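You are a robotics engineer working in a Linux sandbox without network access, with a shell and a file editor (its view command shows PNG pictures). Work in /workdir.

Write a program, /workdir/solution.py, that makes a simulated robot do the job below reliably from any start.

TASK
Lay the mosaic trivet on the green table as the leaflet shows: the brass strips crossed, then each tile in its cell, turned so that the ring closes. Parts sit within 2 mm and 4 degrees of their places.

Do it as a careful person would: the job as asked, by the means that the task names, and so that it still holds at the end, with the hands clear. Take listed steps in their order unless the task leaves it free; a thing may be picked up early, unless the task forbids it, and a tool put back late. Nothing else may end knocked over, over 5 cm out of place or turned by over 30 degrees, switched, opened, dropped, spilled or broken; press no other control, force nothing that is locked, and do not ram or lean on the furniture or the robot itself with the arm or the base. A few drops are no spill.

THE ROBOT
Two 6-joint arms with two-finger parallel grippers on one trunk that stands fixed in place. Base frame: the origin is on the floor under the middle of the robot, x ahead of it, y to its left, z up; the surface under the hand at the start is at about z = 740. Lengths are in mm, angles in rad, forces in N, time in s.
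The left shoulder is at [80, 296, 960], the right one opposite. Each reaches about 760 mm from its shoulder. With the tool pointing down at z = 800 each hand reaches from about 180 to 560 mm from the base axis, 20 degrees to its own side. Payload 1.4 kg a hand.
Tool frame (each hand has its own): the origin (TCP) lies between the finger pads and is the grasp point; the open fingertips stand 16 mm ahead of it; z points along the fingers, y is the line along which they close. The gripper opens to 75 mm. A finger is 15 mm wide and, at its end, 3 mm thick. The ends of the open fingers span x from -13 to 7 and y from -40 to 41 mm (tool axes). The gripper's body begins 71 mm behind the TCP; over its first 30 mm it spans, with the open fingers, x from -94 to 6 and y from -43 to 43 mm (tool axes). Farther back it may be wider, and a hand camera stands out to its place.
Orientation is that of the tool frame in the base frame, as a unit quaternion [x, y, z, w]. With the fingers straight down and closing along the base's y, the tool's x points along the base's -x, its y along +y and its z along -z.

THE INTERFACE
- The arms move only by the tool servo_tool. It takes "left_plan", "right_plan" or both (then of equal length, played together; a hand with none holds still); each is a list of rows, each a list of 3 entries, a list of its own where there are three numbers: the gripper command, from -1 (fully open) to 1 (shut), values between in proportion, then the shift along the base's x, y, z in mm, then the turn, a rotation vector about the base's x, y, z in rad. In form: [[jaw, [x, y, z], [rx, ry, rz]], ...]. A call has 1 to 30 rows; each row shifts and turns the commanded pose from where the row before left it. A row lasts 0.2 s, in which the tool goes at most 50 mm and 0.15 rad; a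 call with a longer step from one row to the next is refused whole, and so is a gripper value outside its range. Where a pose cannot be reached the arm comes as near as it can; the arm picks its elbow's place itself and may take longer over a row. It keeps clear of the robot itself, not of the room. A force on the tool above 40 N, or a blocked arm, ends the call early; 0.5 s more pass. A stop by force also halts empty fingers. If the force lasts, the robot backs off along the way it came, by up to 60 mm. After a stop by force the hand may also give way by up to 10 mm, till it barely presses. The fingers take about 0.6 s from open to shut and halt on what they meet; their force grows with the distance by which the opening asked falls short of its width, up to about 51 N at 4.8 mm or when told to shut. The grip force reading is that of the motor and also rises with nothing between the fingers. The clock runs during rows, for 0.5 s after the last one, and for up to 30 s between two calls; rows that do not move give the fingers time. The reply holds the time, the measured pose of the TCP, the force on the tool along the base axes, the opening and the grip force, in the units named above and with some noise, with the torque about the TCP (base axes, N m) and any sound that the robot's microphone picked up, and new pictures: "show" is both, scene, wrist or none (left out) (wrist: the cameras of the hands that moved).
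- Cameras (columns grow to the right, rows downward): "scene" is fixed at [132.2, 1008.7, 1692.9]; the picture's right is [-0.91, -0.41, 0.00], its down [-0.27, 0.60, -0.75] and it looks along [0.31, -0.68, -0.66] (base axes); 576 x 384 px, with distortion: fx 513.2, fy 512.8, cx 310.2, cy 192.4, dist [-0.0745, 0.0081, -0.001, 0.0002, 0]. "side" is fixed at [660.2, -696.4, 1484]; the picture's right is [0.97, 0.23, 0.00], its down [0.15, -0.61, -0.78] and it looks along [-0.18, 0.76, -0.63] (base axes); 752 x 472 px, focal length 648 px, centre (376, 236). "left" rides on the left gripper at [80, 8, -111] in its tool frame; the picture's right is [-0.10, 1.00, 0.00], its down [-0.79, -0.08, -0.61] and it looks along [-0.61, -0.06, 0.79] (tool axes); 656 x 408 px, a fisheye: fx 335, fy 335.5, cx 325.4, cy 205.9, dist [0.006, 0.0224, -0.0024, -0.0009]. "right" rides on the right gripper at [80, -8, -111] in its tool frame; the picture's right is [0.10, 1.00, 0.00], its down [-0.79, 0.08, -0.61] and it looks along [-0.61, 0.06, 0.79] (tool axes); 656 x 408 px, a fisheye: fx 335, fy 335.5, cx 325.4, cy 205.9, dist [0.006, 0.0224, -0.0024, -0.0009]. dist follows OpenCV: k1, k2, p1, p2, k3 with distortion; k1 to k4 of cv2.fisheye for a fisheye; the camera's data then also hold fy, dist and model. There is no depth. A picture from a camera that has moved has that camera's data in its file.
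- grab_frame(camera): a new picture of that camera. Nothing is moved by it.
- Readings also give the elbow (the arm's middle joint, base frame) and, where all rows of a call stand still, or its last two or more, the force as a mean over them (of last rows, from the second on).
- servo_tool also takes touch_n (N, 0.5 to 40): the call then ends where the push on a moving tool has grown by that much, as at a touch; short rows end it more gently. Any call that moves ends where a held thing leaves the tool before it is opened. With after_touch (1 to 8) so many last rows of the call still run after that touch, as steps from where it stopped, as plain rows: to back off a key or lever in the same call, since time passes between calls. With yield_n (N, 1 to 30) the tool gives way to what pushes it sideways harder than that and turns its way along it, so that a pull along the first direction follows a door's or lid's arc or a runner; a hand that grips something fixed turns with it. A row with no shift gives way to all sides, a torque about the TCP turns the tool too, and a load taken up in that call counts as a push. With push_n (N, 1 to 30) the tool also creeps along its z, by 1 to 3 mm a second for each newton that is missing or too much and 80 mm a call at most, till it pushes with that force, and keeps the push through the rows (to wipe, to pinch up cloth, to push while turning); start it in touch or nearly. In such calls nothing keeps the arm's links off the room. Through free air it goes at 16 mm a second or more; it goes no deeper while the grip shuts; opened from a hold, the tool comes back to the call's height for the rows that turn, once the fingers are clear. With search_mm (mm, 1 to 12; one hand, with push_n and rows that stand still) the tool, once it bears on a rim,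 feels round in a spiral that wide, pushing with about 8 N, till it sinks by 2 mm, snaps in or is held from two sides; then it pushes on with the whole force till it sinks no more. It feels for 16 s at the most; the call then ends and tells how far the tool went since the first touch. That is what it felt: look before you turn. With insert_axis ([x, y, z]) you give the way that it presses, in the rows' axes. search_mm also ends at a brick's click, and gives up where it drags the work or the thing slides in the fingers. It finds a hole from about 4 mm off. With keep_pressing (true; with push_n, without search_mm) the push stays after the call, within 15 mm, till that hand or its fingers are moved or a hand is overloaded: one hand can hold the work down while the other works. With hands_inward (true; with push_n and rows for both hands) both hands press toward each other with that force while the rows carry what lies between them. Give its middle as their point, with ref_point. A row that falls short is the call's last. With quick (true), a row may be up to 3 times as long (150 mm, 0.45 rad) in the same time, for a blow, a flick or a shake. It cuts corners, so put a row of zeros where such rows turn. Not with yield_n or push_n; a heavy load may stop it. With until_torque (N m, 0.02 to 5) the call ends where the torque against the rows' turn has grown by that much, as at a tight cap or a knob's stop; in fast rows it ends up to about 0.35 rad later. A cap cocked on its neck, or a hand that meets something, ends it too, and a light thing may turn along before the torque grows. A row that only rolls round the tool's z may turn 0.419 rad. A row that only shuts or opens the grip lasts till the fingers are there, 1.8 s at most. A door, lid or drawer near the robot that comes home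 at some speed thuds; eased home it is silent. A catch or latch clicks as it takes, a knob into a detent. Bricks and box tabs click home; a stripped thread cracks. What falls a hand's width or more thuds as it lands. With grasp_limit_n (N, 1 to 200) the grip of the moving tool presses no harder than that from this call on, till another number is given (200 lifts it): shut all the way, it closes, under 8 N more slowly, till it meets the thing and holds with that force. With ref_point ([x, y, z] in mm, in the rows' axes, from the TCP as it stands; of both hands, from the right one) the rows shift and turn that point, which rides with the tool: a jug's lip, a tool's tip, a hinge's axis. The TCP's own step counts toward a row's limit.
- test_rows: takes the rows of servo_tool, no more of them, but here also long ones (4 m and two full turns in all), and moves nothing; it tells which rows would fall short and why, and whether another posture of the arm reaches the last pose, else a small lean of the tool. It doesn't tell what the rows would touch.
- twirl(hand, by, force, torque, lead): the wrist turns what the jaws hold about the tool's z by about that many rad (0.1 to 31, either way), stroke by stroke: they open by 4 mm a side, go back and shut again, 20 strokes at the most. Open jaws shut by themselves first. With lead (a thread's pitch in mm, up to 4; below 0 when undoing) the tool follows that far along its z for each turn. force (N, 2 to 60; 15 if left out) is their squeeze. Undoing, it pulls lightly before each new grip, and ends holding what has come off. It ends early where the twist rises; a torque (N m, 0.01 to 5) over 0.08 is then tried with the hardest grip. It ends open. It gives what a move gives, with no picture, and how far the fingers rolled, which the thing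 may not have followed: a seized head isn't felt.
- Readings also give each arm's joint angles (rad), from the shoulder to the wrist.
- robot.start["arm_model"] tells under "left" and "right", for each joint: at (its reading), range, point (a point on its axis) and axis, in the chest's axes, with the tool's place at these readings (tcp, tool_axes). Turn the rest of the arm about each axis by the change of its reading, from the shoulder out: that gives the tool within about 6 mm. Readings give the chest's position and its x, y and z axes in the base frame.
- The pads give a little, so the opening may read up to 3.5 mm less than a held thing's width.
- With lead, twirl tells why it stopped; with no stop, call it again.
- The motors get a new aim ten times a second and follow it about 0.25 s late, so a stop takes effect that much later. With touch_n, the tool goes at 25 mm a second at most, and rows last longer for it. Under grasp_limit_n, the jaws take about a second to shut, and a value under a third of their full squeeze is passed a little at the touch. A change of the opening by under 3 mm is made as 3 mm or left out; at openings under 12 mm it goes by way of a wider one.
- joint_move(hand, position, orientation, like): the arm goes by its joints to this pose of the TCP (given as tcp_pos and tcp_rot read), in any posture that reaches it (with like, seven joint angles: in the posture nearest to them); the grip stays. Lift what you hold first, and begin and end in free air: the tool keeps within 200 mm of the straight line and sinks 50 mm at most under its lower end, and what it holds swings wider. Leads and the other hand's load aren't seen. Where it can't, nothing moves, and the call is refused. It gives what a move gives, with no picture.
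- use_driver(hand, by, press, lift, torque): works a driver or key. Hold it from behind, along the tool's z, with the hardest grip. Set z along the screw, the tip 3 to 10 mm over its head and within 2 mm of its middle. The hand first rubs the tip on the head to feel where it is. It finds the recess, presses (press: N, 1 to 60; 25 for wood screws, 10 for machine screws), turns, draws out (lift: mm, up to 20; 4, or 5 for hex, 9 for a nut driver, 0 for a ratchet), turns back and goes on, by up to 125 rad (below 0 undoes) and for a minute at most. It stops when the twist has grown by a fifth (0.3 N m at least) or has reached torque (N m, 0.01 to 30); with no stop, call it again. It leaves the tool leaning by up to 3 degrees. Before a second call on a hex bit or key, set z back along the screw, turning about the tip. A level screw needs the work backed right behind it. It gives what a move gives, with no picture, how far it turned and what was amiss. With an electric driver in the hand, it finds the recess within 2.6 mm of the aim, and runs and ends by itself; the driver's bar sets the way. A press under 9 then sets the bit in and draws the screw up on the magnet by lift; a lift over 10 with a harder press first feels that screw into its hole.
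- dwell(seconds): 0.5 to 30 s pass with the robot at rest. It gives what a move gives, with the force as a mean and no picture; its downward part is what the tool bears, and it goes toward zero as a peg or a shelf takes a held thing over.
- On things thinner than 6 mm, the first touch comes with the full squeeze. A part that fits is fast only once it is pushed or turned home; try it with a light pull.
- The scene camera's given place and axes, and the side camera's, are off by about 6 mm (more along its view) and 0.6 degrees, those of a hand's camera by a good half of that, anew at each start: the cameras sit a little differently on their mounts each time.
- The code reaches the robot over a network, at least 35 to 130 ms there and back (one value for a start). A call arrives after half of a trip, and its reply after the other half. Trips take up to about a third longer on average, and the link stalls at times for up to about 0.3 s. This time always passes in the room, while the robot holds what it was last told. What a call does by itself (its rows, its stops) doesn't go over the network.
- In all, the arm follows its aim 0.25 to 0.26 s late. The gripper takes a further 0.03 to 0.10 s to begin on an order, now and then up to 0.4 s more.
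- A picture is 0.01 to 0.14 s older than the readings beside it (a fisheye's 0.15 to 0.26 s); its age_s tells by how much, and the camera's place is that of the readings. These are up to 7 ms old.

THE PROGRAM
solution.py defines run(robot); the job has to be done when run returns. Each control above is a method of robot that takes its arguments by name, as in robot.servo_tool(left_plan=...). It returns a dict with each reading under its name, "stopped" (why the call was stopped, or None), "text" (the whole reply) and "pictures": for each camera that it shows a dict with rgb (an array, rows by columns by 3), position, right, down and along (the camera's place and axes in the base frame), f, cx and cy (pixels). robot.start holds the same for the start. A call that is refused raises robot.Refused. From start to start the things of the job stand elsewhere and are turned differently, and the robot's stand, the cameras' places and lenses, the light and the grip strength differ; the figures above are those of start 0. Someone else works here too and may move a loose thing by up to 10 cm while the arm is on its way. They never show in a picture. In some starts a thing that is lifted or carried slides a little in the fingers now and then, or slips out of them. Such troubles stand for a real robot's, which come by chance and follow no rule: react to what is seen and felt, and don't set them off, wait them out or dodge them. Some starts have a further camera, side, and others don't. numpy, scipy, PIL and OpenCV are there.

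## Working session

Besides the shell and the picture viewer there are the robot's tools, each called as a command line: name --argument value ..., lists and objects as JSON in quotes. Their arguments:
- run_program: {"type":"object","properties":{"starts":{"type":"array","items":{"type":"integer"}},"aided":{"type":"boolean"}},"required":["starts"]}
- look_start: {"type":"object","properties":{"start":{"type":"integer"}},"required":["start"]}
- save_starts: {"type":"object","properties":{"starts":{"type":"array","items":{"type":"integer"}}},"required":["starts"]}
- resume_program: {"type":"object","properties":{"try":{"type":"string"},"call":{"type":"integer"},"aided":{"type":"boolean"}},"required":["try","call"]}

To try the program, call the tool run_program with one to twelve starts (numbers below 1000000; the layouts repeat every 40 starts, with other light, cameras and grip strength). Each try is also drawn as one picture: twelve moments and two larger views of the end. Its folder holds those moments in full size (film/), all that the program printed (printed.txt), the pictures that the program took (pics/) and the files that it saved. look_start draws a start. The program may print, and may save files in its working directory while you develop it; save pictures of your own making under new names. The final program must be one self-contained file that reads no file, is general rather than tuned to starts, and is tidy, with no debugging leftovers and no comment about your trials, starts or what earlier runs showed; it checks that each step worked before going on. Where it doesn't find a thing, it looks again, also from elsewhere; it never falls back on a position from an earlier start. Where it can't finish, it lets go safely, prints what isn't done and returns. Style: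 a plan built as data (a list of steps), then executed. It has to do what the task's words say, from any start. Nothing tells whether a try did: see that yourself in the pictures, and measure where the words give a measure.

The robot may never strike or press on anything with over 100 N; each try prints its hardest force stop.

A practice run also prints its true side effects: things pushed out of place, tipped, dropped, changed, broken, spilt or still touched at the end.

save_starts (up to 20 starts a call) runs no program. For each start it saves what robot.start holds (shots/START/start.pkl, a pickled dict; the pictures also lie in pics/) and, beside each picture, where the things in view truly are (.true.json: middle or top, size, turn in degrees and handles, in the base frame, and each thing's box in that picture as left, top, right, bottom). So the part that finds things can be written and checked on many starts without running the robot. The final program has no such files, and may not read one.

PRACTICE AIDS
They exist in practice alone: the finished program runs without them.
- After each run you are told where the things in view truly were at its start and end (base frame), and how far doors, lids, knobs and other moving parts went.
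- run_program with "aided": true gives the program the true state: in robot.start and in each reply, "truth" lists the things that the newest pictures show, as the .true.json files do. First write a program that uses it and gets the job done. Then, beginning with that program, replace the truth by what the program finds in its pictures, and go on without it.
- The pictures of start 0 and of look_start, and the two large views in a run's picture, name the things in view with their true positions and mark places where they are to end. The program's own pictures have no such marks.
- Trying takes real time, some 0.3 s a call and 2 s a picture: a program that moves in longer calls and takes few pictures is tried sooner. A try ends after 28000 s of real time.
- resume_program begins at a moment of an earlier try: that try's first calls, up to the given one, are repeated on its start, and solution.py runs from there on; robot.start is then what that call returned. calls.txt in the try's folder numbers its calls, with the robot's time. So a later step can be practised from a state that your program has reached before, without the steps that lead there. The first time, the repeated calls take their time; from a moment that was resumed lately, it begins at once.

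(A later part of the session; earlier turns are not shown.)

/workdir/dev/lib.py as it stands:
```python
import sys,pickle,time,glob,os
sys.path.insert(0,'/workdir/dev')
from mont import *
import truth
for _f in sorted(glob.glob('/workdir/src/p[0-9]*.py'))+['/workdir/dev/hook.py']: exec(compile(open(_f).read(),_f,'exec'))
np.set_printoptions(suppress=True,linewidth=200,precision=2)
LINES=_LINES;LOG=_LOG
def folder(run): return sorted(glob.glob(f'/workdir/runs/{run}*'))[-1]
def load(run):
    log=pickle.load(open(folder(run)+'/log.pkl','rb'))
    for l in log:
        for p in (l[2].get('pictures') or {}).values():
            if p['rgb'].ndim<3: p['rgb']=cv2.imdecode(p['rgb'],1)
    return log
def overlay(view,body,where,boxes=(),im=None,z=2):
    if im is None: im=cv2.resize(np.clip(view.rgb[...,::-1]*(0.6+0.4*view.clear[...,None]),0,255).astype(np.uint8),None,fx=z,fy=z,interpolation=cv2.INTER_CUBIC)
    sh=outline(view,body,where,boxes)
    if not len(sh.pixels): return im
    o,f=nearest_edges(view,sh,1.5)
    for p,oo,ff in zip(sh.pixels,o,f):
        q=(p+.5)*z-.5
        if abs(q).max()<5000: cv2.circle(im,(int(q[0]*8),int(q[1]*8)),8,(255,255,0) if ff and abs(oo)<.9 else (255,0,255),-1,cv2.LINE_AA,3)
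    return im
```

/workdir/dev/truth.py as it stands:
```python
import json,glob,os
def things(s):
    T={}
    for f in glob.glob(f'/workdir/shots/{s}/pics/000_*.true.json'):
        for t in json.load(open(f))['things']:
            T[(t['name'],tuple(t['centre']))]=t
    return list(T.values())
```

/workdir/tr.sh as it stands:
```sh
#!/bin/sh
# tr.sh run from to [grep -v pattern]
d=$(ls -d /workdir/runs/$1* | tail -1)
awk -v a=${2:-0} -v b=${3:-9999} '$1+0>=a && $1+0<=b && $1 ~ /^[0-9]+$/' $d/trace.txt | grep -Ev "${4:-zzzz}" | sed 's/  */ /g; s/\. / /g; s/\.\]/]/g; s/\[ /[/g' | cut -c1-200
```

run_program --starts '[5,8,9,10,11,12]'

```text
start 5: the program ran to its end; ended at 1261 s after 466 calls; force stops 0; side effects: none; picture: runs/030_start5/film.png
truly, at the start (base frame, mm): 
truly, at the end (base frame, mm): brass strip middle [453.0, 10.0, 757.0], turned 90.0 degrees; brass strip middle [507.0, 10.0, 757.0], turned 90.0 degrees; brass strip middle [480.0, 37.0, 757.0], turned 0.0 degrees; brass strip middle [480.0, -18.0, 757.0], turned 0.0 degrees; blue mosaic tile middle [534.0, 65.0, 758.0], turned -90.0 degrees; orange mosaic tile middle [535.0, 9.0, 758.0], turned -90.0 degrees; green mosaic tile middle [534.0, -45.0, 758.0], turned -90.0 degrees; red mosaic tile middle [480.0, 64.0, 758.0], turned -90.0 degrees; black mosaic tile middle [480.0, 10.0, 758.0], turned 180.0 degrees; teal mosaic tile middle [480.0, -44.0, 758.0], turned -90.0 degrees; yellow mosaic tile middle [426.0, 65.0, 758.0], turned -90.0 degrees; purple mosaic tile middle [426.0, 10.0, 758.0], turned -90.0 degrees; brown mosaic tile middle [426.0, -44.0, 758.0], turned -90.0 degrees; amber carafe middle [420.0, -380.0, 774.0], turned -90.0 degrees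; walnut ring middle [460.0, -504.0, 745.0], turned -86.0 degrees; grounds glass middle [515.0, -380.0, 774.0], turned -90.0 degrees
lower strip near the handle: the brass strip doesn't go in
 71 STOPPED stopped in row 1 (left hand): the arm was blocked (arm near the other arm); the commanded pose is now the measured one
lower strip near the handle: stopped in row 1 (left hand): the arm was blocked (arm near the other arm); the commanded pose is now the measured one
The trivet is laid.
calls 467 pictures 139 cpu 269

start 8: the program ran to its end; ended at 1716 s after 908 calls; force stops 0; side effects: none; picture: runs/030_start8/film.png
truly, at the start (base frame, mm): brass strip middle [389.0, -305.0, 745.0], turned 16.0 degrees; brass strip middle [594.0, -290.0, 745.0], turned 169.0 degrees; brass strip middle [416.0, -198.0, 753.0], turned -6.0 degrees; brass strip middle [413.0, -234.0, 753.0], turned -6.0 degrees; blue mosaic tile middle [552.0, -137.0, 746.0], turned -103.0 degrees; orange mosaic tile middle [736.0, 279.0, 746.0], turned -57.0 degrees; green mosaic tile middle [502.0, 211.0, 746.0], turned -69.0 degrees; red mosaic tile middle [667.0, -14.0, 746.0], turned 157.0 degrees; black mosaic tile middle [258.0, 171.0, 746.0], turned 76.0 degrees; teal mosaic tile middle [386.0, 321.0, 746.0], turned -17.0 degrees; yellow mosaic tile middle [638.0, -149.0, 746.0], turned 155.0 degrees; purple mosaic tile middle [605.0, 171.0, 746.0], turned -49.0 degrees; brown mosaic tile middle [274.0, 29.0, 746.0], turned -40.0 degrees; strip holder middle [418.0, -180.0, 747.0], turned -96.0 degrees; trivet frame middle [505.0, 10.0, 751.0], turned -90.0 degrees; amber carafe middle [420.0, -380.0, 774.0], turned -90.0 degrees
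truly, at the end (base frame, mm): brass strip middle [453.0, 10.0, 757.0], turned 90.0 degrees; brass strip middle [507.0, 10.0, 757.0], turned -90.0 degrees; brass strip middle [479.0, 37.0, 757.0], turned 0.0 degrees; brass strip middle [480.0, -17.0, 757.0], turned 0.0 degrees; blue mosaic tile middle [533.0, 63.0, 758.0], turned -90.0 degrees; orange mosaic tile middle [736.0, 279.0, 746.0], turned -57.0 degrees; green mosaic tile middle [534.0, -45.0, 758.0], turned -90.0 degrees; red mosaic tile middle [667.0, -14.0, 746.0], turned 157.0 degrees; black mosaic tile middle [186.0, 192.0, 746.0], turned 79.0 degrees; teal mosaic tile middle [386.0, 321.0, 746.0], turned -17.0 degrees; yellow mosaic tile middle [426.0, 64.0, 758.0], turned -90.0 degrees; purple mosaic tile middle [605.0, 171.0, 746.0], turned -49.0 degrees; brown mosaic tile middle [426.0, -44.0, 758.0], turned -90.0 degrees; trivet frame middle [505.0, 10.0, 751.0], turned -90.0 degrees; strip holder middle [418.0, -179.0, 747.0], turned -96.0 degrees; trivet leaflet middle [811.0, 10.0, 873.0], turned -90.0 degrees
black tile: the black tile isn't where it was
black tile: the hand doesn't get to its place
black tile: the frame wasn't found
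black tile: the frame wasn't found
black tile: the frame wasn't found
purple tile: the frame wasn't found
purple tile: the frame wasn't found
purple tile: the frame wasn't found
purple tile: the frame wasn't found
purple tile: the frame wasn't found
teal tile: the frame wasn't found
teal tile: the frame wasn't found
teal tile: the frame wasn't found
teal tile: the frame wasn't found
teal tile: the frame wasn't found
red tile: the frame wasn't found
red tile: the frame wasn't found
red tile: the frame wasn't found
red tile: the frame wasn't found
red tile: the frame wasn't found
orange tile: the frame wasn't found
orange tile: the frame wasn't found
orange tile: the frame wasn't found
orange tile: the frame wasn't found
orange tile: the frame wasn't found
brown tile: the frame wasn't found
brown tile: the brown tile isn't where it was
638 STOPPED stopped in row 1 (left hand): the arm was blocked (arm near the robot's body); the commanded pose is now the measured one
brown tile: stopped in row 1 (left hand): the arm was blocked (arm near the robot's body); the commanded pose is now the measured one
every tile in its seat: the black tile isn't where it was
every tile in its seat: the black tile wasn't found
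every tile in its seat: the hand doesn't get to its place
every tile in its seat: the green tile has left its seat
every tile in its seat: the blue tile has left its seat
Not done: every tile in its seat, and what follows. Not laid: black tile, orange tile, red tile, purple tile, teal tile, green tile, blue tile.
calls 909 pictures 592 cpu 540

start 9: the program ran to its end; ended at 1915 s after 675 calls; force stops 0; side effects: none; picture: runs/030_start9/film.png
truly, at the start (base frame, mm): brass strip middle [333.0, -115.0, 745.0], turned 114.0 degrees; brass strip middle [479.0, -158.0, 753.0], turned -4.0 degrees; brass strip middle [476.0, -194.0, 753.0], turned -4.0 degrees; brass strip middle [474.0, -230.0, 753.0], turned -4.0 degrees; blue mosaic tile middle [656.0, -164.0, 746.0], turned 10.0 degrees; orange mosaic tile middle [614.0, 161.0, 746.0], turned -62.0 degrees; green mosaic tile middle [208.0, 98.0, 746.0], turned 177.0 degrees; red mosaic tile middle [640.0, -293.0, 746.0], turned 95.0 degrees; black mosaic tile middle [510.0, 291.0, 746.0], turned -152.0 degrees; teal mosaic tile middle [329.0, 57.0, 746.0], turned -128.0 degrees; yellow mosaic tile middle [660.0, -36.0, 746.0], turned 171.0 degrees; purple mosaic tile middle [414.0, 154.0, 746.0], turned -152.0 degrees; brown mosaic tile middle [641.0, 259.0, 746.0], turned -60.0 degrees; amber carafe middle [420.0, -380.0, 774.0], turned -90.0 degrees; walnut ring middle [460.0, -504.0, 745.0], turned -86.0 degrees; trivet frame middle [505.0, 10.0, 751.0], turned -90.0 degrees
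truly, at the end (base frame, mm): brass strip middle [507.0, 10.0, 757.0], turned 90.0 degrees; brass strip middle [453.0, 10.0, 757.0], turned 90.0 degrees; brass strip middle [480.0, 37.0, 757.0], turned 180.0 degrees; brass strip middle [480.0, -17.0, 757.0], turned 0.0 degrees; blue mosaic tile middle [534.0, 65.0, 758.0], turned -90.0 degrees; orange mosaic tile middle [535.0, 11.0, 758.0], turned -90.0 degrees; green mosaic tile middle [534.0, -45.0, 758.0], turned -90.0 degrees; red mosaic tile middle [480.0, 65.0, 758.0], turned -90.0 degrees; black mosaic tile middle [480.0, 10.0, 758.0], turned 90.0 degrees; teal mosaic tile middle [480.0, -45.0, 758.0], turned -90.0 degrees; yellow mosaic tile middle [426.0, 65.0, 758.0], turned -90.0 degrees; purple mosaic tile middle [426.0, 10.0, 758.0], turned -90.0 degrees; brown mosaic tile middle [426.0, -45.0, 758.0], turned -90.0 degrees; amber carafe middle [420.0, -380.0, 774.0], turned -90.0 degrees; walnut ring middle [460.0, -504.0, 745.0], turned -86.0 degrees; grounds glass middle [515.0, -380.0, 774.0], turned -90.0 degrees
black tile: the black tile isn't where it was
green tile: the green tile isn't where it was
green tile: the green tile isn't where it was
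green tile: the green tile isn't where it was
green tile: the green tile isn't where it was
green tile: the green tile isn't where it was
every tile in its seat: the green tile isn't where it was
every tile in its seat: the green tile isn't where it was
every tile in its seat: the frame wasn't found
every tile in its seat: the green tile isn't where it was
The trivet is laid.
calls 676 pictures 300 cpu 547

start 10: the program ran to its end; ended at 1425 s after 527 calls; force stops 0; side effects: none; picture: runs/030_start10/film.png
truly, at the start (base frame, mm): brass strip middle [445.0, -183.0, 753.0], turned -2.0 degrees; brass strip middle [436.0, -337.0, 745.0], turned -1.0 degrees; brass strip middle [442.0, -255.0, 753.0], turned -2.0 degrees; brass strip middle [441.0, -291.0, 753.0], turned -2.0 degrees; blue mosaic tile middle [627.0, -234.0, 746.0], turned -18.0 degrees; orange mosaic tile middle [667.0, 145.0, 746.0], turned -104.0 degrees; green mosaic tile middle [387.0, 221.0, 746.0], turned 89.0 degrees; red mosaic tile middle [643.0, -342.0, 746.0], turned -167.0 degrees; black mosaic tile middle [306.0, -102.0, 746.0], turned 25.0 degrees; teal mosaic tile middle [312.0, 98.0, 746.0], turned -28.0 degrees; yellow mosaic tile middle [667.0, -135.0, 746.0], turned -158.0 degrees; purple mosaic tile middle [694.0, 270.0, 746.0], turned 6.0 degrees; brown mosaic tile middle [572.0, 127.0, 746.0], turned 116.0 degrees; strip holder middle [443.0, -237.0, 747.0], turned -92.0 degrees; trivet frame middle [504.0, -40.0, 751.0], turned -90.0 degrees; amber carafe middle [420.0, -430.0, 774.0], turned -90.0 degrees
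truly, at the end (base frame, mm): brass strip middle [507.0, -40.0, 757.0], turned 90.0 degrees; brass strip middle [453.0, -40.0, 757.0], turned 90.0 degrees; brass strip middle [480.0, -13.0, 757.0], turned 0.0 degrees; brass strip middle [480.0, -68.0, 757.0], turned 0.0 degrees; blue mosaic tile middle [534.0, 15.0, 758.0], turned -90.0 degrees; orange mosaic tile middle [535.0, -41.0, 758.0], turned -90.0 degrees; green mosaic tile middle [535.0, -95.0, 758.0], turned -90.0 degrees; red mosaic tile middle [480.0, 15.0, 758.0], turned -90.0 degrees; black mosaic tile middle [480.0, -40.0, 758.0], turned -90.0 degrees; teal mosaic tile middle [480.0, -94.0, 758.0], turned -90.0 degrees; yellow mosaic tile middle [426.0, 14.0, 758.0], turned -90.0 degrees; purple mosaic tile middle [426.0, -40.0, 758.0], turned -90.0 degrees; brown mosaic tile middle [426.0, -95.0, 758.0], turned -90.0 degrees; amber carafe middle [420.0, -430.0, 774.0], turned -90.0 degrees; strip holder middle [443.0, -236.0, 747.0], turned -92.0 degrees; grounds glass middle [515.0, -430.0, 774.0], turned -90.0 degrees
lower strip near the handle: the brass strip doesn't go in
orange tile: the orange tile isn't in its seat
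The trivet is laid.
calls 528 pictures 164 cpu 303

start 11: the program ran to its end; ended at 1489 s after 540 calls; force stops 0; side effects: none; picture: runs/030_start11/film.png
truly, at the start (base frame, mm): brass strip middle [480.0, -212.0, 745.0], turned -177.0 degrees; brass strip middle [475.0, -272.0, 753.0], turned 0.0 degrees; brass strip middle [475.0, -308.0, 753.0], turned 0.0 degrees; brass strip middle [475.0, -344.0, 753.0], turned 0.0 degrees; blue mosaic tile middle [483.0, -401.0, 746.0], turned -73.0 degrees; orange mosaic tile middle [334.0, -171.0, 746.0], turned 48.0 degrees; green mosaic tile middle [552.0, 80.0, 746.0], turned 21.0 degrees; red mosaic tile middle [630.0, -353.0, 746.0], turned 97.0 degrees; black mosaic tile middle [626.0, 168.0, 746.0], turned -109.0 degrees; teal mosaic tile middle [494.0, 165.0, 746.0], turned -40.0 degrees; yellow mosaic tile middle [657.0, -190.0, 746.0], turned 179.0 degrees; purple mosaic tile middle [638.0, 68.0, 746.0], turned 75.0 degrees; brown mosaic tile middle [283.0, 60.0, 746.0], turned -102.0 degrees; amber carafe middle [420.0, -480.0, 774.0], turned -90.0 degrees; walnut ring middle [460.0, -604.0, 745.0], turned -86.0 degrees; grounds glass middle [515.0, -480.0, 774.0], turned -90.0 degrees
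truly, at the end (base frame, mm): brass strip middle [453.0, -90.0, 757.0], turned -90.0 degrees; brass strip middle [507.0, -90.0, 757.0], turned 90.0 degrees; brass strip middle [480.0, -63.0, 757.0], turned 0.0 degrees; brass strip middle [480.0, -118.0, 757.0], turned 0.0 degrees; blue mosaic tile middle [535.0, -35.0, 758.0], turned -90.0 degrees; orange mosaic tile middle [534.0, -91.0, 758.0], turned -90.0 degrees; green mosaic tile middle [534.0, -145.0, 758.0], turned -90.0 degrees; red mosaic tile middle [480.0, -36.0, 758.0], turned -90.0 degrees; black mosaic tile middle [480.0, -90.0, 758.0], turned -90.0 degrees; teal mosaic tile middle [480.0, -145.0, 758.0], turned -90.0 degrees; yellow mosaic tile middle [426.0, -35.0, 758.0], turned -90.0 degrees; purple mosaic tile middle [426.0, -90.0, 758.0], turned -90.0 degrees; brown mosaic tile middle [425.0, -145.0, 758.0], turned -90.0 degrees; amber carafe middle [420.0, -480.0, 774.0], turned -90.0 degrees; strip holder middle [475.0, -289.0, 747.0], turned -90.0 degrees; grounds glass middle [515.0, -480.0, 774.0], turned -90.0 degrees
lower strip far from the handle: no strip gets to the seat
The trivet is laid.
calls 541 pictures 141 cpu 304

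start 12: the program ran to its end; ended at 1262 s after 453 calls; force stops 0; side effects: none; picture: runs/030_start12/film.png
truly, at the start (base frame, mm): 
truly, at the end (base frame, mm): brass strip middle [507.0, 110.0, 757.0], turned -90.0 degrees; brass strip middle [453.0, 110.0, 757.0], turned -90.0 degrees; brass strip middle [480.0, 137.0, 757.0], turned 0.0 degrees; brass strip middle [480.0, 83.0, 757.0], turned 0.0 degrees; blue mosaic tile middle [535.0, 164.0, 758.0], turned -90.0 degrees; orange mosaic tile middle [534.0, 111.0, 758.0], turned -90.0 degrees; green mosaic tile middle [535.0, 55.0, 758.0], turned -90.0 degrees; red mosaic tile middle [479.0, 164.0, 758.0], turned -90.0 degrees; black mosaic tile middle [480.0, 110.0, 758.0], turned -90.0 degrees; teal mosaic tile middle [480.0, 56.0, 758.0], turned -90.0 degrees; yellow mosaic tile middle [425.0, 164.0, 758.0], turned -90.0 degrees; purple mosaic tile middle [426.0, 110.0, 758.0], turned -90.0 degrees; brown mosaic tile middle [425.0, 56.0, 758.0], turned -90.0 degrees; amber carafe middle [420.0, -280.0, 774.0], turned -90.0 degrees; walnut ring middle [460.0, -404.0, 745.0], turned -86.0 degrees; grounds glass middle [515.0, -280.0, 774.0], turned -90.0 degrees
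217 STOPPED stopped in row 8 (left hand): the held thing left the tool; the commanded pose is now the measured one
red tile: stopped in row 8 (left hand): the held thing left the tool; the commanded pose is now the measured one
orange tile: the orange tile isn't where it was
292 STOPPED stopped in row 7 (left hand): the held thing left the tool; the commanded pose is now the measured one
orange tile: stopped in row 7 (left hand): the held thing left the tool; the commanded pose is now the measured one
The trivet is laid.
calls 454 pictures 154 cpu 317
```

```bash
cd /workdir; grep -nE "STEP|TROUBLE" runs/030_start8/trace.txt | head -12 | cut -c1-100; n=$(grep "STEP black" runs/030_start8/trace.txt | awk '{print $1}'); ./tr.sh 030_start8 $n $((n+75)) 'strip\?|tiles|strips' | cut -c1-150 | head -90
```

```text
1:  0 STEP all tiles within reach
22: 16 STEP lower strip near the handle
53: 47 STEP lower strip far from the handle
76: 71 STEP upper strip on the left
99: 94 STEP upper strip on the right
122:117 STEP black tile
126:122 TROUBLE the black tile isn't where it was
165:154 TROUBLE the hand doesn't get to its place
172:171 TROUBLE the frame wasn't found
173:187 TROUBLE the frame wasn't found
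174:206 TROUBLE the frame wasn't found
175:206 STEP purple tile
117 frame sup 0.88 vis 0.83 chi 0.5
117 SEAT sup 0.87 vis 0.88 [-0.6 -0.2 -0 ] [0 -0.1 0 ] [0.7 0.2 0.2]
117 STEP black tile
117 move black tile left cost 7.7 True lean 29 back 0 twist 0 from [258 172] to [481 11]
121 part sup 0.00 vis 0.00 [0 0 0] [0 0 0]
122 part sup 0.25 vis 1.00 [2.8 41.9 2.5] [0.8 -2.4 2.3]
122 TROUBLE the black tile isn't where it was
140 frame sup 1.00 vis 1.00 chi 0.5
140 frame sup 1.00 vis 1.00 chi 2.8
140 frame sup 1.00 vis 0.48 chi 0.4
140 frame sup 0.98 vis 0.49 chi 0.9
140 frame sup 0.99 vis 0.85 chi 0.9
140 frame sup 0.99 vis 0.87 chi 1.1
140 frame sup 0.99 vis 0.64 chi 0.1
140 frame sup 0.99 vis 0.71 chi 0.9
140 frame sup 0.80 vis 0.59 chi 29.1
140 frame sup 0.91 vis 0.51 chi 11.5
140 frame 7 [481.6 8.7 751.9] -0.2241691359217188 [50.1 -3.1 -3.6 0.6]
140 errors [array([-2., 9., 5., 22., -1., 12., 8., 2., 5]), array([-1., 7., -1., 39., 21., -19., 8., 2., -1])]
140 move black tile right cost 33.8 True lean 28 back 12 twist 0 from [184 195] to [482 9]
145 part sup 0.83 vis 0.75 [4.3 5.5 6.9] [0.3 -1.4 0.5]
147 glide [-56 -353 439 -143 127 617] [19.6 -74 56 ] [-0 -1 -0 -1 0 -0]
148 part sup 0.87 vis 0.75 [-0.1 -0.2 0.2] [-0.1 -0 0 ]
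148 align [-34.6 68.2 55.9 -35 ]
149 glide [-56 -351 433 -138 125 616] [19.5 -73.8 56.7] [31 50 -50 50 -50 -50]
149 align [-34.6 68.2 55.8 -35 ]
150 glide [-56 -351 433 -138 125 616] [19.5 -73.8 56.7] [50 50 -50 50 -50 -50]
150 align [-34.6 68.2 55.8 -34.9]
151 glide [-56 -351 433 -138 125 616] [19.4 -73.7 56.7] [50 50 -50 50 -50 -50]
151 align [-34.5 68.1 55.8 -34.9]
152 glide [-56 -351 433 -138 125 616] [19.4 -73.7 56.7] [50 50 -50 50 -50 -50]
152 align [-34.5 68.1 55.8 -34.9]
153 glide [-56 -350 431 -137 125 615] [19.5 -73.6 56.7] [50 50 -50 50 -50 -50]
153 align [-34.5 68 55.8 -34.9]
154 glide [-56 -350 431 -137 125 615] [19.5 -73.6 56.7] [50 50 -50 50 -50 -50]
154 TROUBLE the hand doesn't get to its place
171 frame sup 1.00 vis 1.00 chi 13.7
171 frame sup 0.78 vis 0.40 chi 1.2
171 frame sup 0.81 vis 0.36 chi 0.9
171 frame sup 0.82 vis 0.41 chi 1.8
171 frame sup 0.88 vis 0.31 chi 6.5
171 frame 4 [462.7 19.7 756.7] -0.3135155457981885 [0 -2.3 -2.8 0 ]
171 TROUBLE the frame wasn't found
187 TROUBLE the frame wasn't found
```

```bash
cd /workdir/dev; python - <<'E'
from lib import *
L=load('030_start8')
for i in list(range(141,150))+list(range(153,172,2))+[187,206]:
    n,k,r=L[i]
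    print(i,len(k.get('right_plan',[])),np.round(r['right_tcp_pos']),np.round(r['right_joint angles'],2).tolist(),np.round(r['left_tcp_pos']),[l[:200] for l in r['text'].split('\n') if not l.startswith(('left_','right_','time','chest','pict'))][:2])
E
cd ..; python dev/pics2.py 030s8:121,145,148,161 c=3
```

```text
141 1 [ 271. -156.  902.] [0.51, -0.02, 0.0, 2.14, 0.9, 1.63, 0.82] [238.  49. 907.] ["right joints allow a turn about the tool's z of: [1.222, -3.142]"]
142 0 [ 270. -156.  902.] [0.51, -0.02, 0.0, 2.14, 0.9, 1.63, 0.82] [265. 377. 935.] ["left joints allow a turn about the tool's z of: [1.92, -2.443]"]
143 30 [209. 130. 831.] [1.18, 0.86, 0.0, 1.19, 1.06, 1.18, -1.11] [266. 377. 935.] ["right hand out of reach, approached as far as the arm can: row 28 (row 28: the arm would meet the robot's body; short by 6.0 mm and 0.052 rad)", "right joints allow a turn about the tool's z of: [3.316, -0.873]"]
144 12 [209. 130. 831.] [1.18, 0.86, 0.0, 1.19, 1.06, 1.18, -1.11] [266. 377. 935.] ["right hand out of reach, approached as far as the arm can: row 1 (row 1: the arm would meet the robot's body; short by 11.0 mm and 0.105 rad)", "right joints allow a turn about the tool's z of: [3.316, -0.873]"]
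145 1 [209. 130. 831.] [1.18, 0.86, 0.0, 1.19, 1.06, 1.18, -1.11] [266. 377. 935.] ["right joints allow a turn about the tool's z of: [3.316, -0.873]"]
146 1 [209. 131. 831.] [1.18, 0.86, 0.0, 1.19, 1.06, 1.18, -1.11] [266. 377. 935.] ["right hand out of reach, approached as far as the arm can: row 1 (row 1: the arm would meet the robot's body; short by 12.0 mm and 0.035 rad)", "right joints allow a turn about the tool's z of: [3.316, -0.873]"]
147 29 [209. 131. 831.] [1.18, 0.86, 0.0, 1.19, 1.06, 1.18, -1.11] [266. 377. 935.] ["right hand out of reach, approached as far as the arm can: row 1 (row 1: the arm would meet the robot's body; short by 12.0 mm and 0.035 rad)", "right joints allow a turn about the tool's z of: [3.316, -0.873]"]
148 1 [209. 131. 831.] [1.18, 0.86, 0.0, 1.19, 1.06, 1.18, -1.11] [266. 377. 935.] ["right joints allow a turn about the tool's z of: [3.316, -0.873]"]
149 29 [209. 131. 831.] [1.18, 0.86, 0.0, 1.19, 1.06, 1.18, -1.11] [266. 377. 935.] ["right hand out of reach, approached as far as the arm can: row 1 (row 1: the arm would meet the robot's body; short by 11.0 mm and 0.035 rad)", "right joints allow a turn about the tool's z of: [3.316, -0.873]"]
153 29 [209. 131. 831.] [1.18, 0.86, 0.0, 1.18, 1.06, 1.18, -1.11] [266. 377. 935.] ["right hand out of reach, approached as far as the arm can: row 1 (row 1: the arm would meet the robot's body; short by 11.0 mm and 0.035 rad)", "right joints allow a turn about the tool's z of: [3.316, -0.873]"]
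155 1 [209. 131. 831.] [1.18, 0.86, 0.0, 1.18, 1.06, 1.18, -1.12] [266. 377. 935.] ["right joints allow a turn about the tool's z of: [3.316, -0.873]"]
157 1 [ 316. -143.  949.] [0.57, 0.53, 0.0, 1.36, 1.52, 1.67, 0.23] [310. 234. 899.] ["left joints allow a turn about the tool's z of: [1.92, -2.443]", "right joints allow a turn about the tool's z of: [1.745, -2.269]"]
159 1 [ 316. -144.  949.] [0.57, 0.53, 0.0, 1.36, 1.52, 1.67, 0.23] [309. 233. 898.] ["left joints allow a turn about the tool's z of: [1.92, -2.443]", "right joints allow a turn about the tool's z of: [1.745, -2.269]"]
161 1 [ 313. -145.  950.] [0.57, 0.52, 0.0, 1.37, 1.53, 1.67, 0.24] [279. 216. 896.] ["left joints allow a turn about the tool's z of: [2.269, -2.094]", "right joints allow a turn about the tool's z of: [1.745, -2.443]"]
163 1 [ 308. -147.  949.] [0.57, 0.51, 0.0, 1.39, 1.53, 1.68, 0.25] [248. 200. 895.] ["left joints allow a turn about the tool's z of: [2.269, -2.094]", "right joints allow a turn about the tool's z of: [1.745, -2.443]"]
165 1 [ 303. -147.  950.] [0.58, 0.5, 0.0, 1.41, 1.53, 1.68, 0.26] [212. 188. 896.] ["left joints allow a turn about the tool's z of: [2.269, -2.094]", "right joints allow a turn about the tool's z of: [1.745, -2.443]"]
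167 1 [ 298. -144.  949.] [0.6, 0.5, 0.0, 1.42, 1.53, 1.68, 0.26] [187. 181. 895.] ["left joints allow a turn about the tool's z of: [0.0, -2.094]", "right joints allow a turn about the tool's z of: [1.745, -2.443]"]
169 1 [ 294. -141.  949.] [0.62, 0.5, 0.0, 1.42, 1.53, 1.67, 0.26] [187. 181. 895.] ["left joints allow a turn about the tool's z of: [0.0, -2.094]", "right joints allow a turn about the tool's z of: [1.745, -2.443]"]
171 1 [ 288. -135.  947.] [0.64, 0.49, 0.0, 1.43, 1.53, 1.66, 0.3] [187. 181. 895.] ["left joints allow a turn about the tool's z of: [0.0, -2.094]", "right joints allow a turn about the tool's z of: [1.745, -2.443]"]
187 1 [ 228. -130.  944.] [0.78, 0.42, 0.0, 1.6, 1.53, 1.64, 0.32] [186. 181. 895.] ["left joints allow a turn about the tool's z of: [0.0, -2.094]", "right joints allow a turn about the tool's z of: [0.873, -1.92]"]
206 1 [ 181. -135.  940.] [0.92, 0.37, 0.0, 1.74, 1.52, 1.6, 0.23] [189. 182. 895.] ["left joints allow a turn about the tool's z of: [0.0, -2.094]", "right joints allow a turn about the tool's z of: [0.524, -1.047]"]
```

View /workdir/view/a.png

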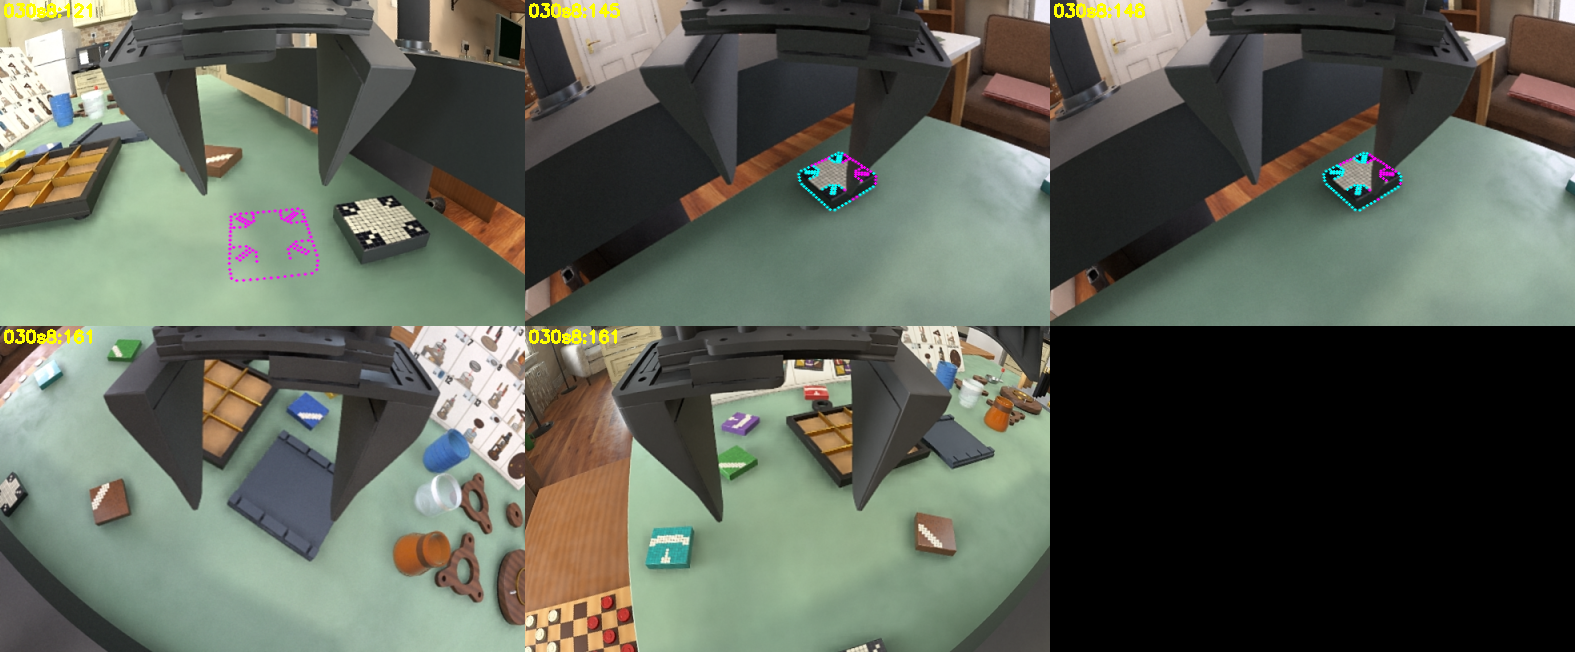

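```bash
cd /workdir/dev; python - <<'E'
import pickle,glob,re,collections
for f in sorted(glob.glob('/workdir/runs/0[23][0-9]_*/log.pkl')):
    L=pickle.load(open(f,'rb')); out=[]
    for i,(n,k,r) in enumerate(L):
        for l in r['text'].split('\n'):
            if 'out of reach' in l: out.append((i,l))
    if out: print(f[14:-8],len(out),[(i,l[:5],re.findall(r'\(row \d+: (.*?)\)',l)[:1]) for i,l in out[:3]])
E
cd ..; n=$(grep "STEP green" runs/030_start9/trace.txt | awk '{print $1}'); ./tr.sh 030_start9 $n 700 'strip\?|strips|frame sup|errors|SEAT|tiles|glide' | cut -c1-150 | head -60
```

```text
023_start26 9 [(335, 'left ', ['joint 4 at its end (1 is at the shoulder']), (337, 'left ', ['joint 4 at its end (1 is at the shoulder']), (340, 'right', ['joint 4 at its end (1 is at the shoulder'])]
025_start26 3 [(52, 'left ', ["the arm would meet the robot's body; short by 9.0 mm and 0.017 rad"]), (57, 'left ', ["the arm would meet the robot's body; short by 4.0 mm and 0.017 rad"]), (62, 'left ', ["the arm would meet the robot's body; short by 5.0 mm and 0.017 rad"])]
030_start5 5 [(67, 'left ', ['the arm would meet the other arm; short by 8.0 mm and 0.0 rad']), (69, 'right', ['the arm would meet the other arm; short by 6.0 mm and 0.035 rad']), (71, 'left ', ['the arm would meet the other arm; short by 21.0 mm and 0.105 rad'])]
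030_start8 450 [(143, 'right', ["the arm would meet the robot's body; short by 6.0 mm and 0.052 rad"]), (144, 'right', ["the arm would meet the robot's body; short by 11.0 mm and 0.105 rad"]), (146, 'right', ["the arm would meet the robot's body; short by 12.0 mm and 0.035 rad"])]
370 STEP green tile
370 move green tile left cost 16.2 False lean -0 back 0 twist 0 from [203 101] to [305 60]
373 part sup 0.00 vis 0.00 [0 0 0] [0 0 0]
374 part sup 0.03 vis 0.97 [8.6 27.5 0.5] [-1.7 2 -28 ]
374 TROUBLE the green tile isn't where it was
392 frame 7 [480.8 8.8 751.4] -0.6549903945305867 [68.7 -0.6 -1 -1.2]
392 move green tile right cost 15.6 False lean -1 back 0 twist 0 from [208 99] to [305 60]
396 part sup 0.41 vis 1.00 [-3.9 -4 1.9] [0.6 -1.9 -0 ]
397 part sup 0.41 vis 1.00 [-4 -4 1.8] [0.5 -2.5 -0.6]
397 TROUBLE the green tile isn't where it was
415 frame 5 [480.6 7.6 752.8] -0.9089274834381235 [52.6 0 -1.3 -1.2]
415 move green tile left cost 19.0 False lean 0 back 0 twist 0 from [204 100] to [305 60]
419 part sup 0.00 vis 0.00 [0 0 0] [0 0 0]
420 part sup 0.19 vis 0.91 [8.7 14.9 15.9] [0.9 0.6 -41.2]
420 TROUBLE the green tile isn't where it was
438 frame 8 [479.6 8.2 752.6] -0.7014679264355637 [46.1 0.6 -4.8 0.7]
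438 move green tile right cost 20.1 False lean -1 back 0 twist 0 from [203 101] to [305 60]
442 part sup 0.13 vis 1.00 [-3.4 -0.4 3.6] [-0.8 -3.3 -2.8]
443 part sup 0.17 vis 1.00 [-3.7 -0.6 5.2] [-4.9 -4.4 -3.4]
443 TROUBLE the green tile isn't where it was
461 frame 7 [480.8 8.6 751.9] -0.7919582154458293 [71.1 -0.3 -1.8 -0.9]
461 move green tile left cost 20.5 False lean 1 back 0 twist 0 from [209 97] to [305 60]
465 part sup 0.00 vis 0.00 [0 0 0] [0 0 0]
466 part sup 0.03 vis 0.99 [8.2 16.3 5.3] [-0.4 1.5 -25.5]
466 TROUBLE the green tile isn't where it was
466 STEP blue tile
484 frame 5 [480.4 7.5 752.8] -0.914640239631053 [52.9 0.1 -1.7 -1 ]
484 move blue tile right cost 13.5 False lean 34 back 0 twist 0 from [655 -171] to [305 -60]
488 part sup 0.89 vis 1.00 [-3 -2.7 -0.7] [0.2 0.8 0.1]
491 part sup 0.81 vis 0.95 [0.1 -2.3 1.3] [0.1 0.8 0.5]
491 align [-0.5 -2 -2.8 -0.6]
492 align [-0.8 0.4 -2.2 0 ]
493 align [-0.2 1 -1.5 -0 ]
494 width 48.9
500 move blue tile left cost 9.7 True lean 20 back 0 twist 0 from [305 -59] to [535 61]
504 part sup 0.86 vis 1.00 [8.3 -4.7 1.2] [-0.4 -0.9 -1 ]
507 part sup 0.86 vis 1.00 [0.4 -0.5 -0.1] [0.2 0 -0.1]
507 align [-2.5 -0.2 -0.5 0.3]
508 width 48.9
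511 held sup 0.81 vis 0.72 [0 0.9 0.5] [1.3 0.3 -0.3]
513 align [-1.1 2.7 -6.4 0 ]
514 align [-1.2 1.1 -3.4 -0 ]
515 went lead [2.7 -2.3 4.2] [1.9 -1.6 8.1] [-4.5 -4.6 -0.1] [-1 1] 48.9
516 went lead [1.2 0.7 4.1] [1.1 0.7 4.8] [-0.5 -1 -0 ] [-1 1] 48.9
520 STEP every tile in its seat
527 move green tile right cost 23.8 False lean -1 back 0 twist 0 from [203 100] to [305 60]
531 part sup 0.19 vis 1.00 [-4.1 1 1.6] [-0.8 -0.7 -2.7]
532 part sup 0.17 vis 1.00 [-4.5 0.1 3.5] [-2.3 -3.5 -4.7]
532 TROUBLE the green tile isn't where it was
550 frame 8 [479.7 8.2 752.8] -0.6434200466540418 [47.1 -0.7 -5.3 0.4]
557 move green tile left cost 24.5 False lean -1 back 0 twist 0 from [205 101] to [305 60]
560 part sup 0.14 vis 1.00 [3.6 2.6 -2.6] [-0.3 -1.8 -1.2]
561 part sup 0.14 vis 1.00 [3.7 3.6 -4.1] [-0.4 -1.2 -0.9]
561 TROUBLE the green tile isn't where it was
579 TROUBLE the frame wasn't found
595 frame 5 [479.3 8.2 753 ] -0.7389227943476216 [49 0.5 -1.7 -1.9]
604 move green tile right cost 26.0 False lean -0 back 0 twist 0 from [204 100] to [305 60]
608 part sup 0.19 vis 1.00 [-4.5 -1.8 4.6] [-0.5 -1.2 -1.2]
609 part sup 0.17 vis 1.00 [-4.7 -2.3 6 ] [-2.3 -2 -1.6]
609 TROUBLE the green tile isn't where it was
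```

```bash
cd /workdir; wc -l src/*.py dev/hook.py; cat src/p6_motion.py
```

```text
   319 src/p1_model.py
   201 src/p2_vision.py
   122 src/p3_arm.py
   415 src/p4_world.py
   315 src/p5_planner.py
   112 src/p6_motion.py
   605 src/p7_job.py
    70 dev/hook.py
  2159 total


# ---------------------------------------------------------------------------- moving

# A swing of each joint's command that just overcomes its friction.
TREMOR = np.array([0.011, 0.027, -0.020, 0.013, 0.014, 0.015])
LOOSE, FIRM = 3, 200


class Motion:
    """Moves the arms, allowing for their soft and sticky joints, and takes their pictures."""

    def __init__(self, robot, world, planner):
        self.robot, self.world, self.planner = robot, world, planner

    def play(self, paths, stride=40.0, rest=0, show="none", **options):
        """Send each arm's command through its joint angles, then rest for some rows."""
        plans = {arm: arm.rows_through(aims, stride) for arm, aims in paths.items()}
        length = max(map(len, plans.values())) + rest
        for arm, rows in plans.items():
            rows += [[arm.jaw, [0, 0, 0], [0, 0, 0]]] * (length - len(rows))
        for first in range(0, length, 30):
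            try:
                reply = self.robot.servo_tool(show=show if first + 30 >= length else "none", **options, **{
                    f"{arm.hand}_plan": rows[first:first + 30] for arm, rows in plans.items()})
            except self.robot.Refused as refusal:
                self.break_off(paths, refusal)
            for arm in self.world.arms.values():
                arm.read(reply)
            if reply["stopped"]:
                self.break_off(paths, reply["stopped"])
        return reply

    @staticmethod
    def break_off(arms, reason):
        for arm in arms:
            arm.aim, arm.adrift = arm.joints, True
        raise Trouble(reason)

    def pictures(self, arms):
        return self.play({arm: [] for arm in arms}, rest=1, show="wrist")["pictures"]

    def look(self, arm):
        return arm.view(self.pictures([arm])[arm.hand], arm.joints)

    def set_jaws(self, arm, width):
        jaw = 1 - 2 * width / OPEN
        if jaw != arm.jaw:
            arm.jaw = jaw
            self.play({arm: []}, rest=1)

    def squeeze(self, arm, force):
        self.play({arm: []}, rest=4, grasp_limit_n=force)

    def park(self, arm):
        goal = hand_pose((270, 380 * arm.side, self.world.table + 200), 10 * arm.side, 0)
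        if np.linalg.norm(arm.tool[:3, 3] - goal[:3, 3]) > 40:
            self.play({arm: self.planner.path(arm, goal)})

    def travel(self, arm, goal, alone=True):
        """A long move, with the other arm out of the way."""
        for other in self.world.arms.values():
            if alone and other is not arm:
                self.park(other)
        arm.correction, arm.sag, arm.settlings = np.eye(4), arm.sag / 2, 0
        path = self.planner.path(arm, goal)
        # The more the elbow straightens, the longer the hand creeps on after the motors have stopped.
        stretch = np.ptp(1 / np.sin(np.array([arm.joints[ELBOW], path[-1][ELBOW]]) / 2))
        self.play({arm: [joints + arm.sag for joints in path]}, 30.0 if arm.held else 48.0,
                  rest=int(min(0.4 * stretch * np.linalg.norm(arm.errors[6:]), 20)))

    def glide(self, arm, legs, tail):
        """Go through nearby poses (rows, pose) with a tremor that keeps the joints from sticking."""
        aims = [arm.aim]
        for rows, target in legs:
            aims += list(np.linspace(aims[-1], arm.joints_for(target) + arm.sag, rows + 1)[1:])
        sizes = np.r_[np.ones(len(aims) - 1), np.linspace(1, 0, tail)]
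        aims = aims[1:] + aims[-1:] * tail
        self.play({arm: [aim + TREMOR * size * (-1) ** row for row, (aim, size) in enumerate(zip(aims, sizes))]})
        dbg("      glide", (1000 * (arm.joints + arm.sag - aims[-1])).round(), world_step(target, arm.tool)[:3].round(1), (1000 * arm.sag).round(), level=2)  #D

    def settle(self, arm, target):
        """Come to rest at a pose in free air, learning how far the joints hang behind their command."""
        rows = int(np.linalg.norm(world_step(arm.tool, target) * (1, 1, 1, 100, 100, 100)) / 7) + 1
        self.glide(arm, [(rows, target)], 12)
        arm.settlings += 1
        arm.sag = np.clip(arm.sag + (arm.joints_for(target) - arm.joints) / (arm.settlings + 0.8), -0.05, 0.05)

    def regain(self, arm):
        """Find out, in free air, where a stop has left the arm's command."""
        arm.sag = np.zeros(6)
        self.play({arm: [arm.aim + TREMOR * size * (-1) ** row for row, size in enumerate(np.linspace(1, 0, 12))]})
        arm.aim, arm.adrift = arm.joints, False

    def relax(self, arm):
        """Stop pushing."""
        self.play({arm: [arm.joints + arm.sag]}, 10.0)

    def shift(self, arm, way, stride=8.0):
        """Go along a straight line without tremor, with the command ahead by the joints' friction."""
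        goal = arm.joints_for(pose(way) @ arm.tool)
        friction = np.sign(goal - arm.joints) * np.minimum(np.abs(goal - arm.joints), 0.45 * np.abs(TREMOR))
        self.play({arm: [arm.joints + arm.sag + friction, goal + arm.sag + friction]}, stride)

    def touch(self, arm, target):
        """Lower the fingertips gently onto what is thought to be at the target. Tells how much higher it was."""
        def above():
            return (arm.tool @ pose(FINGERTIP) - target @ pose(FINGERTIP))[2, 3]

        self.shift(arm, -UP * (above() + 10), 2.0)
        dbg("    touch %.1f" % above(), world_step(target, arm.tool)[:3].round(1))  #D
        return above()
```

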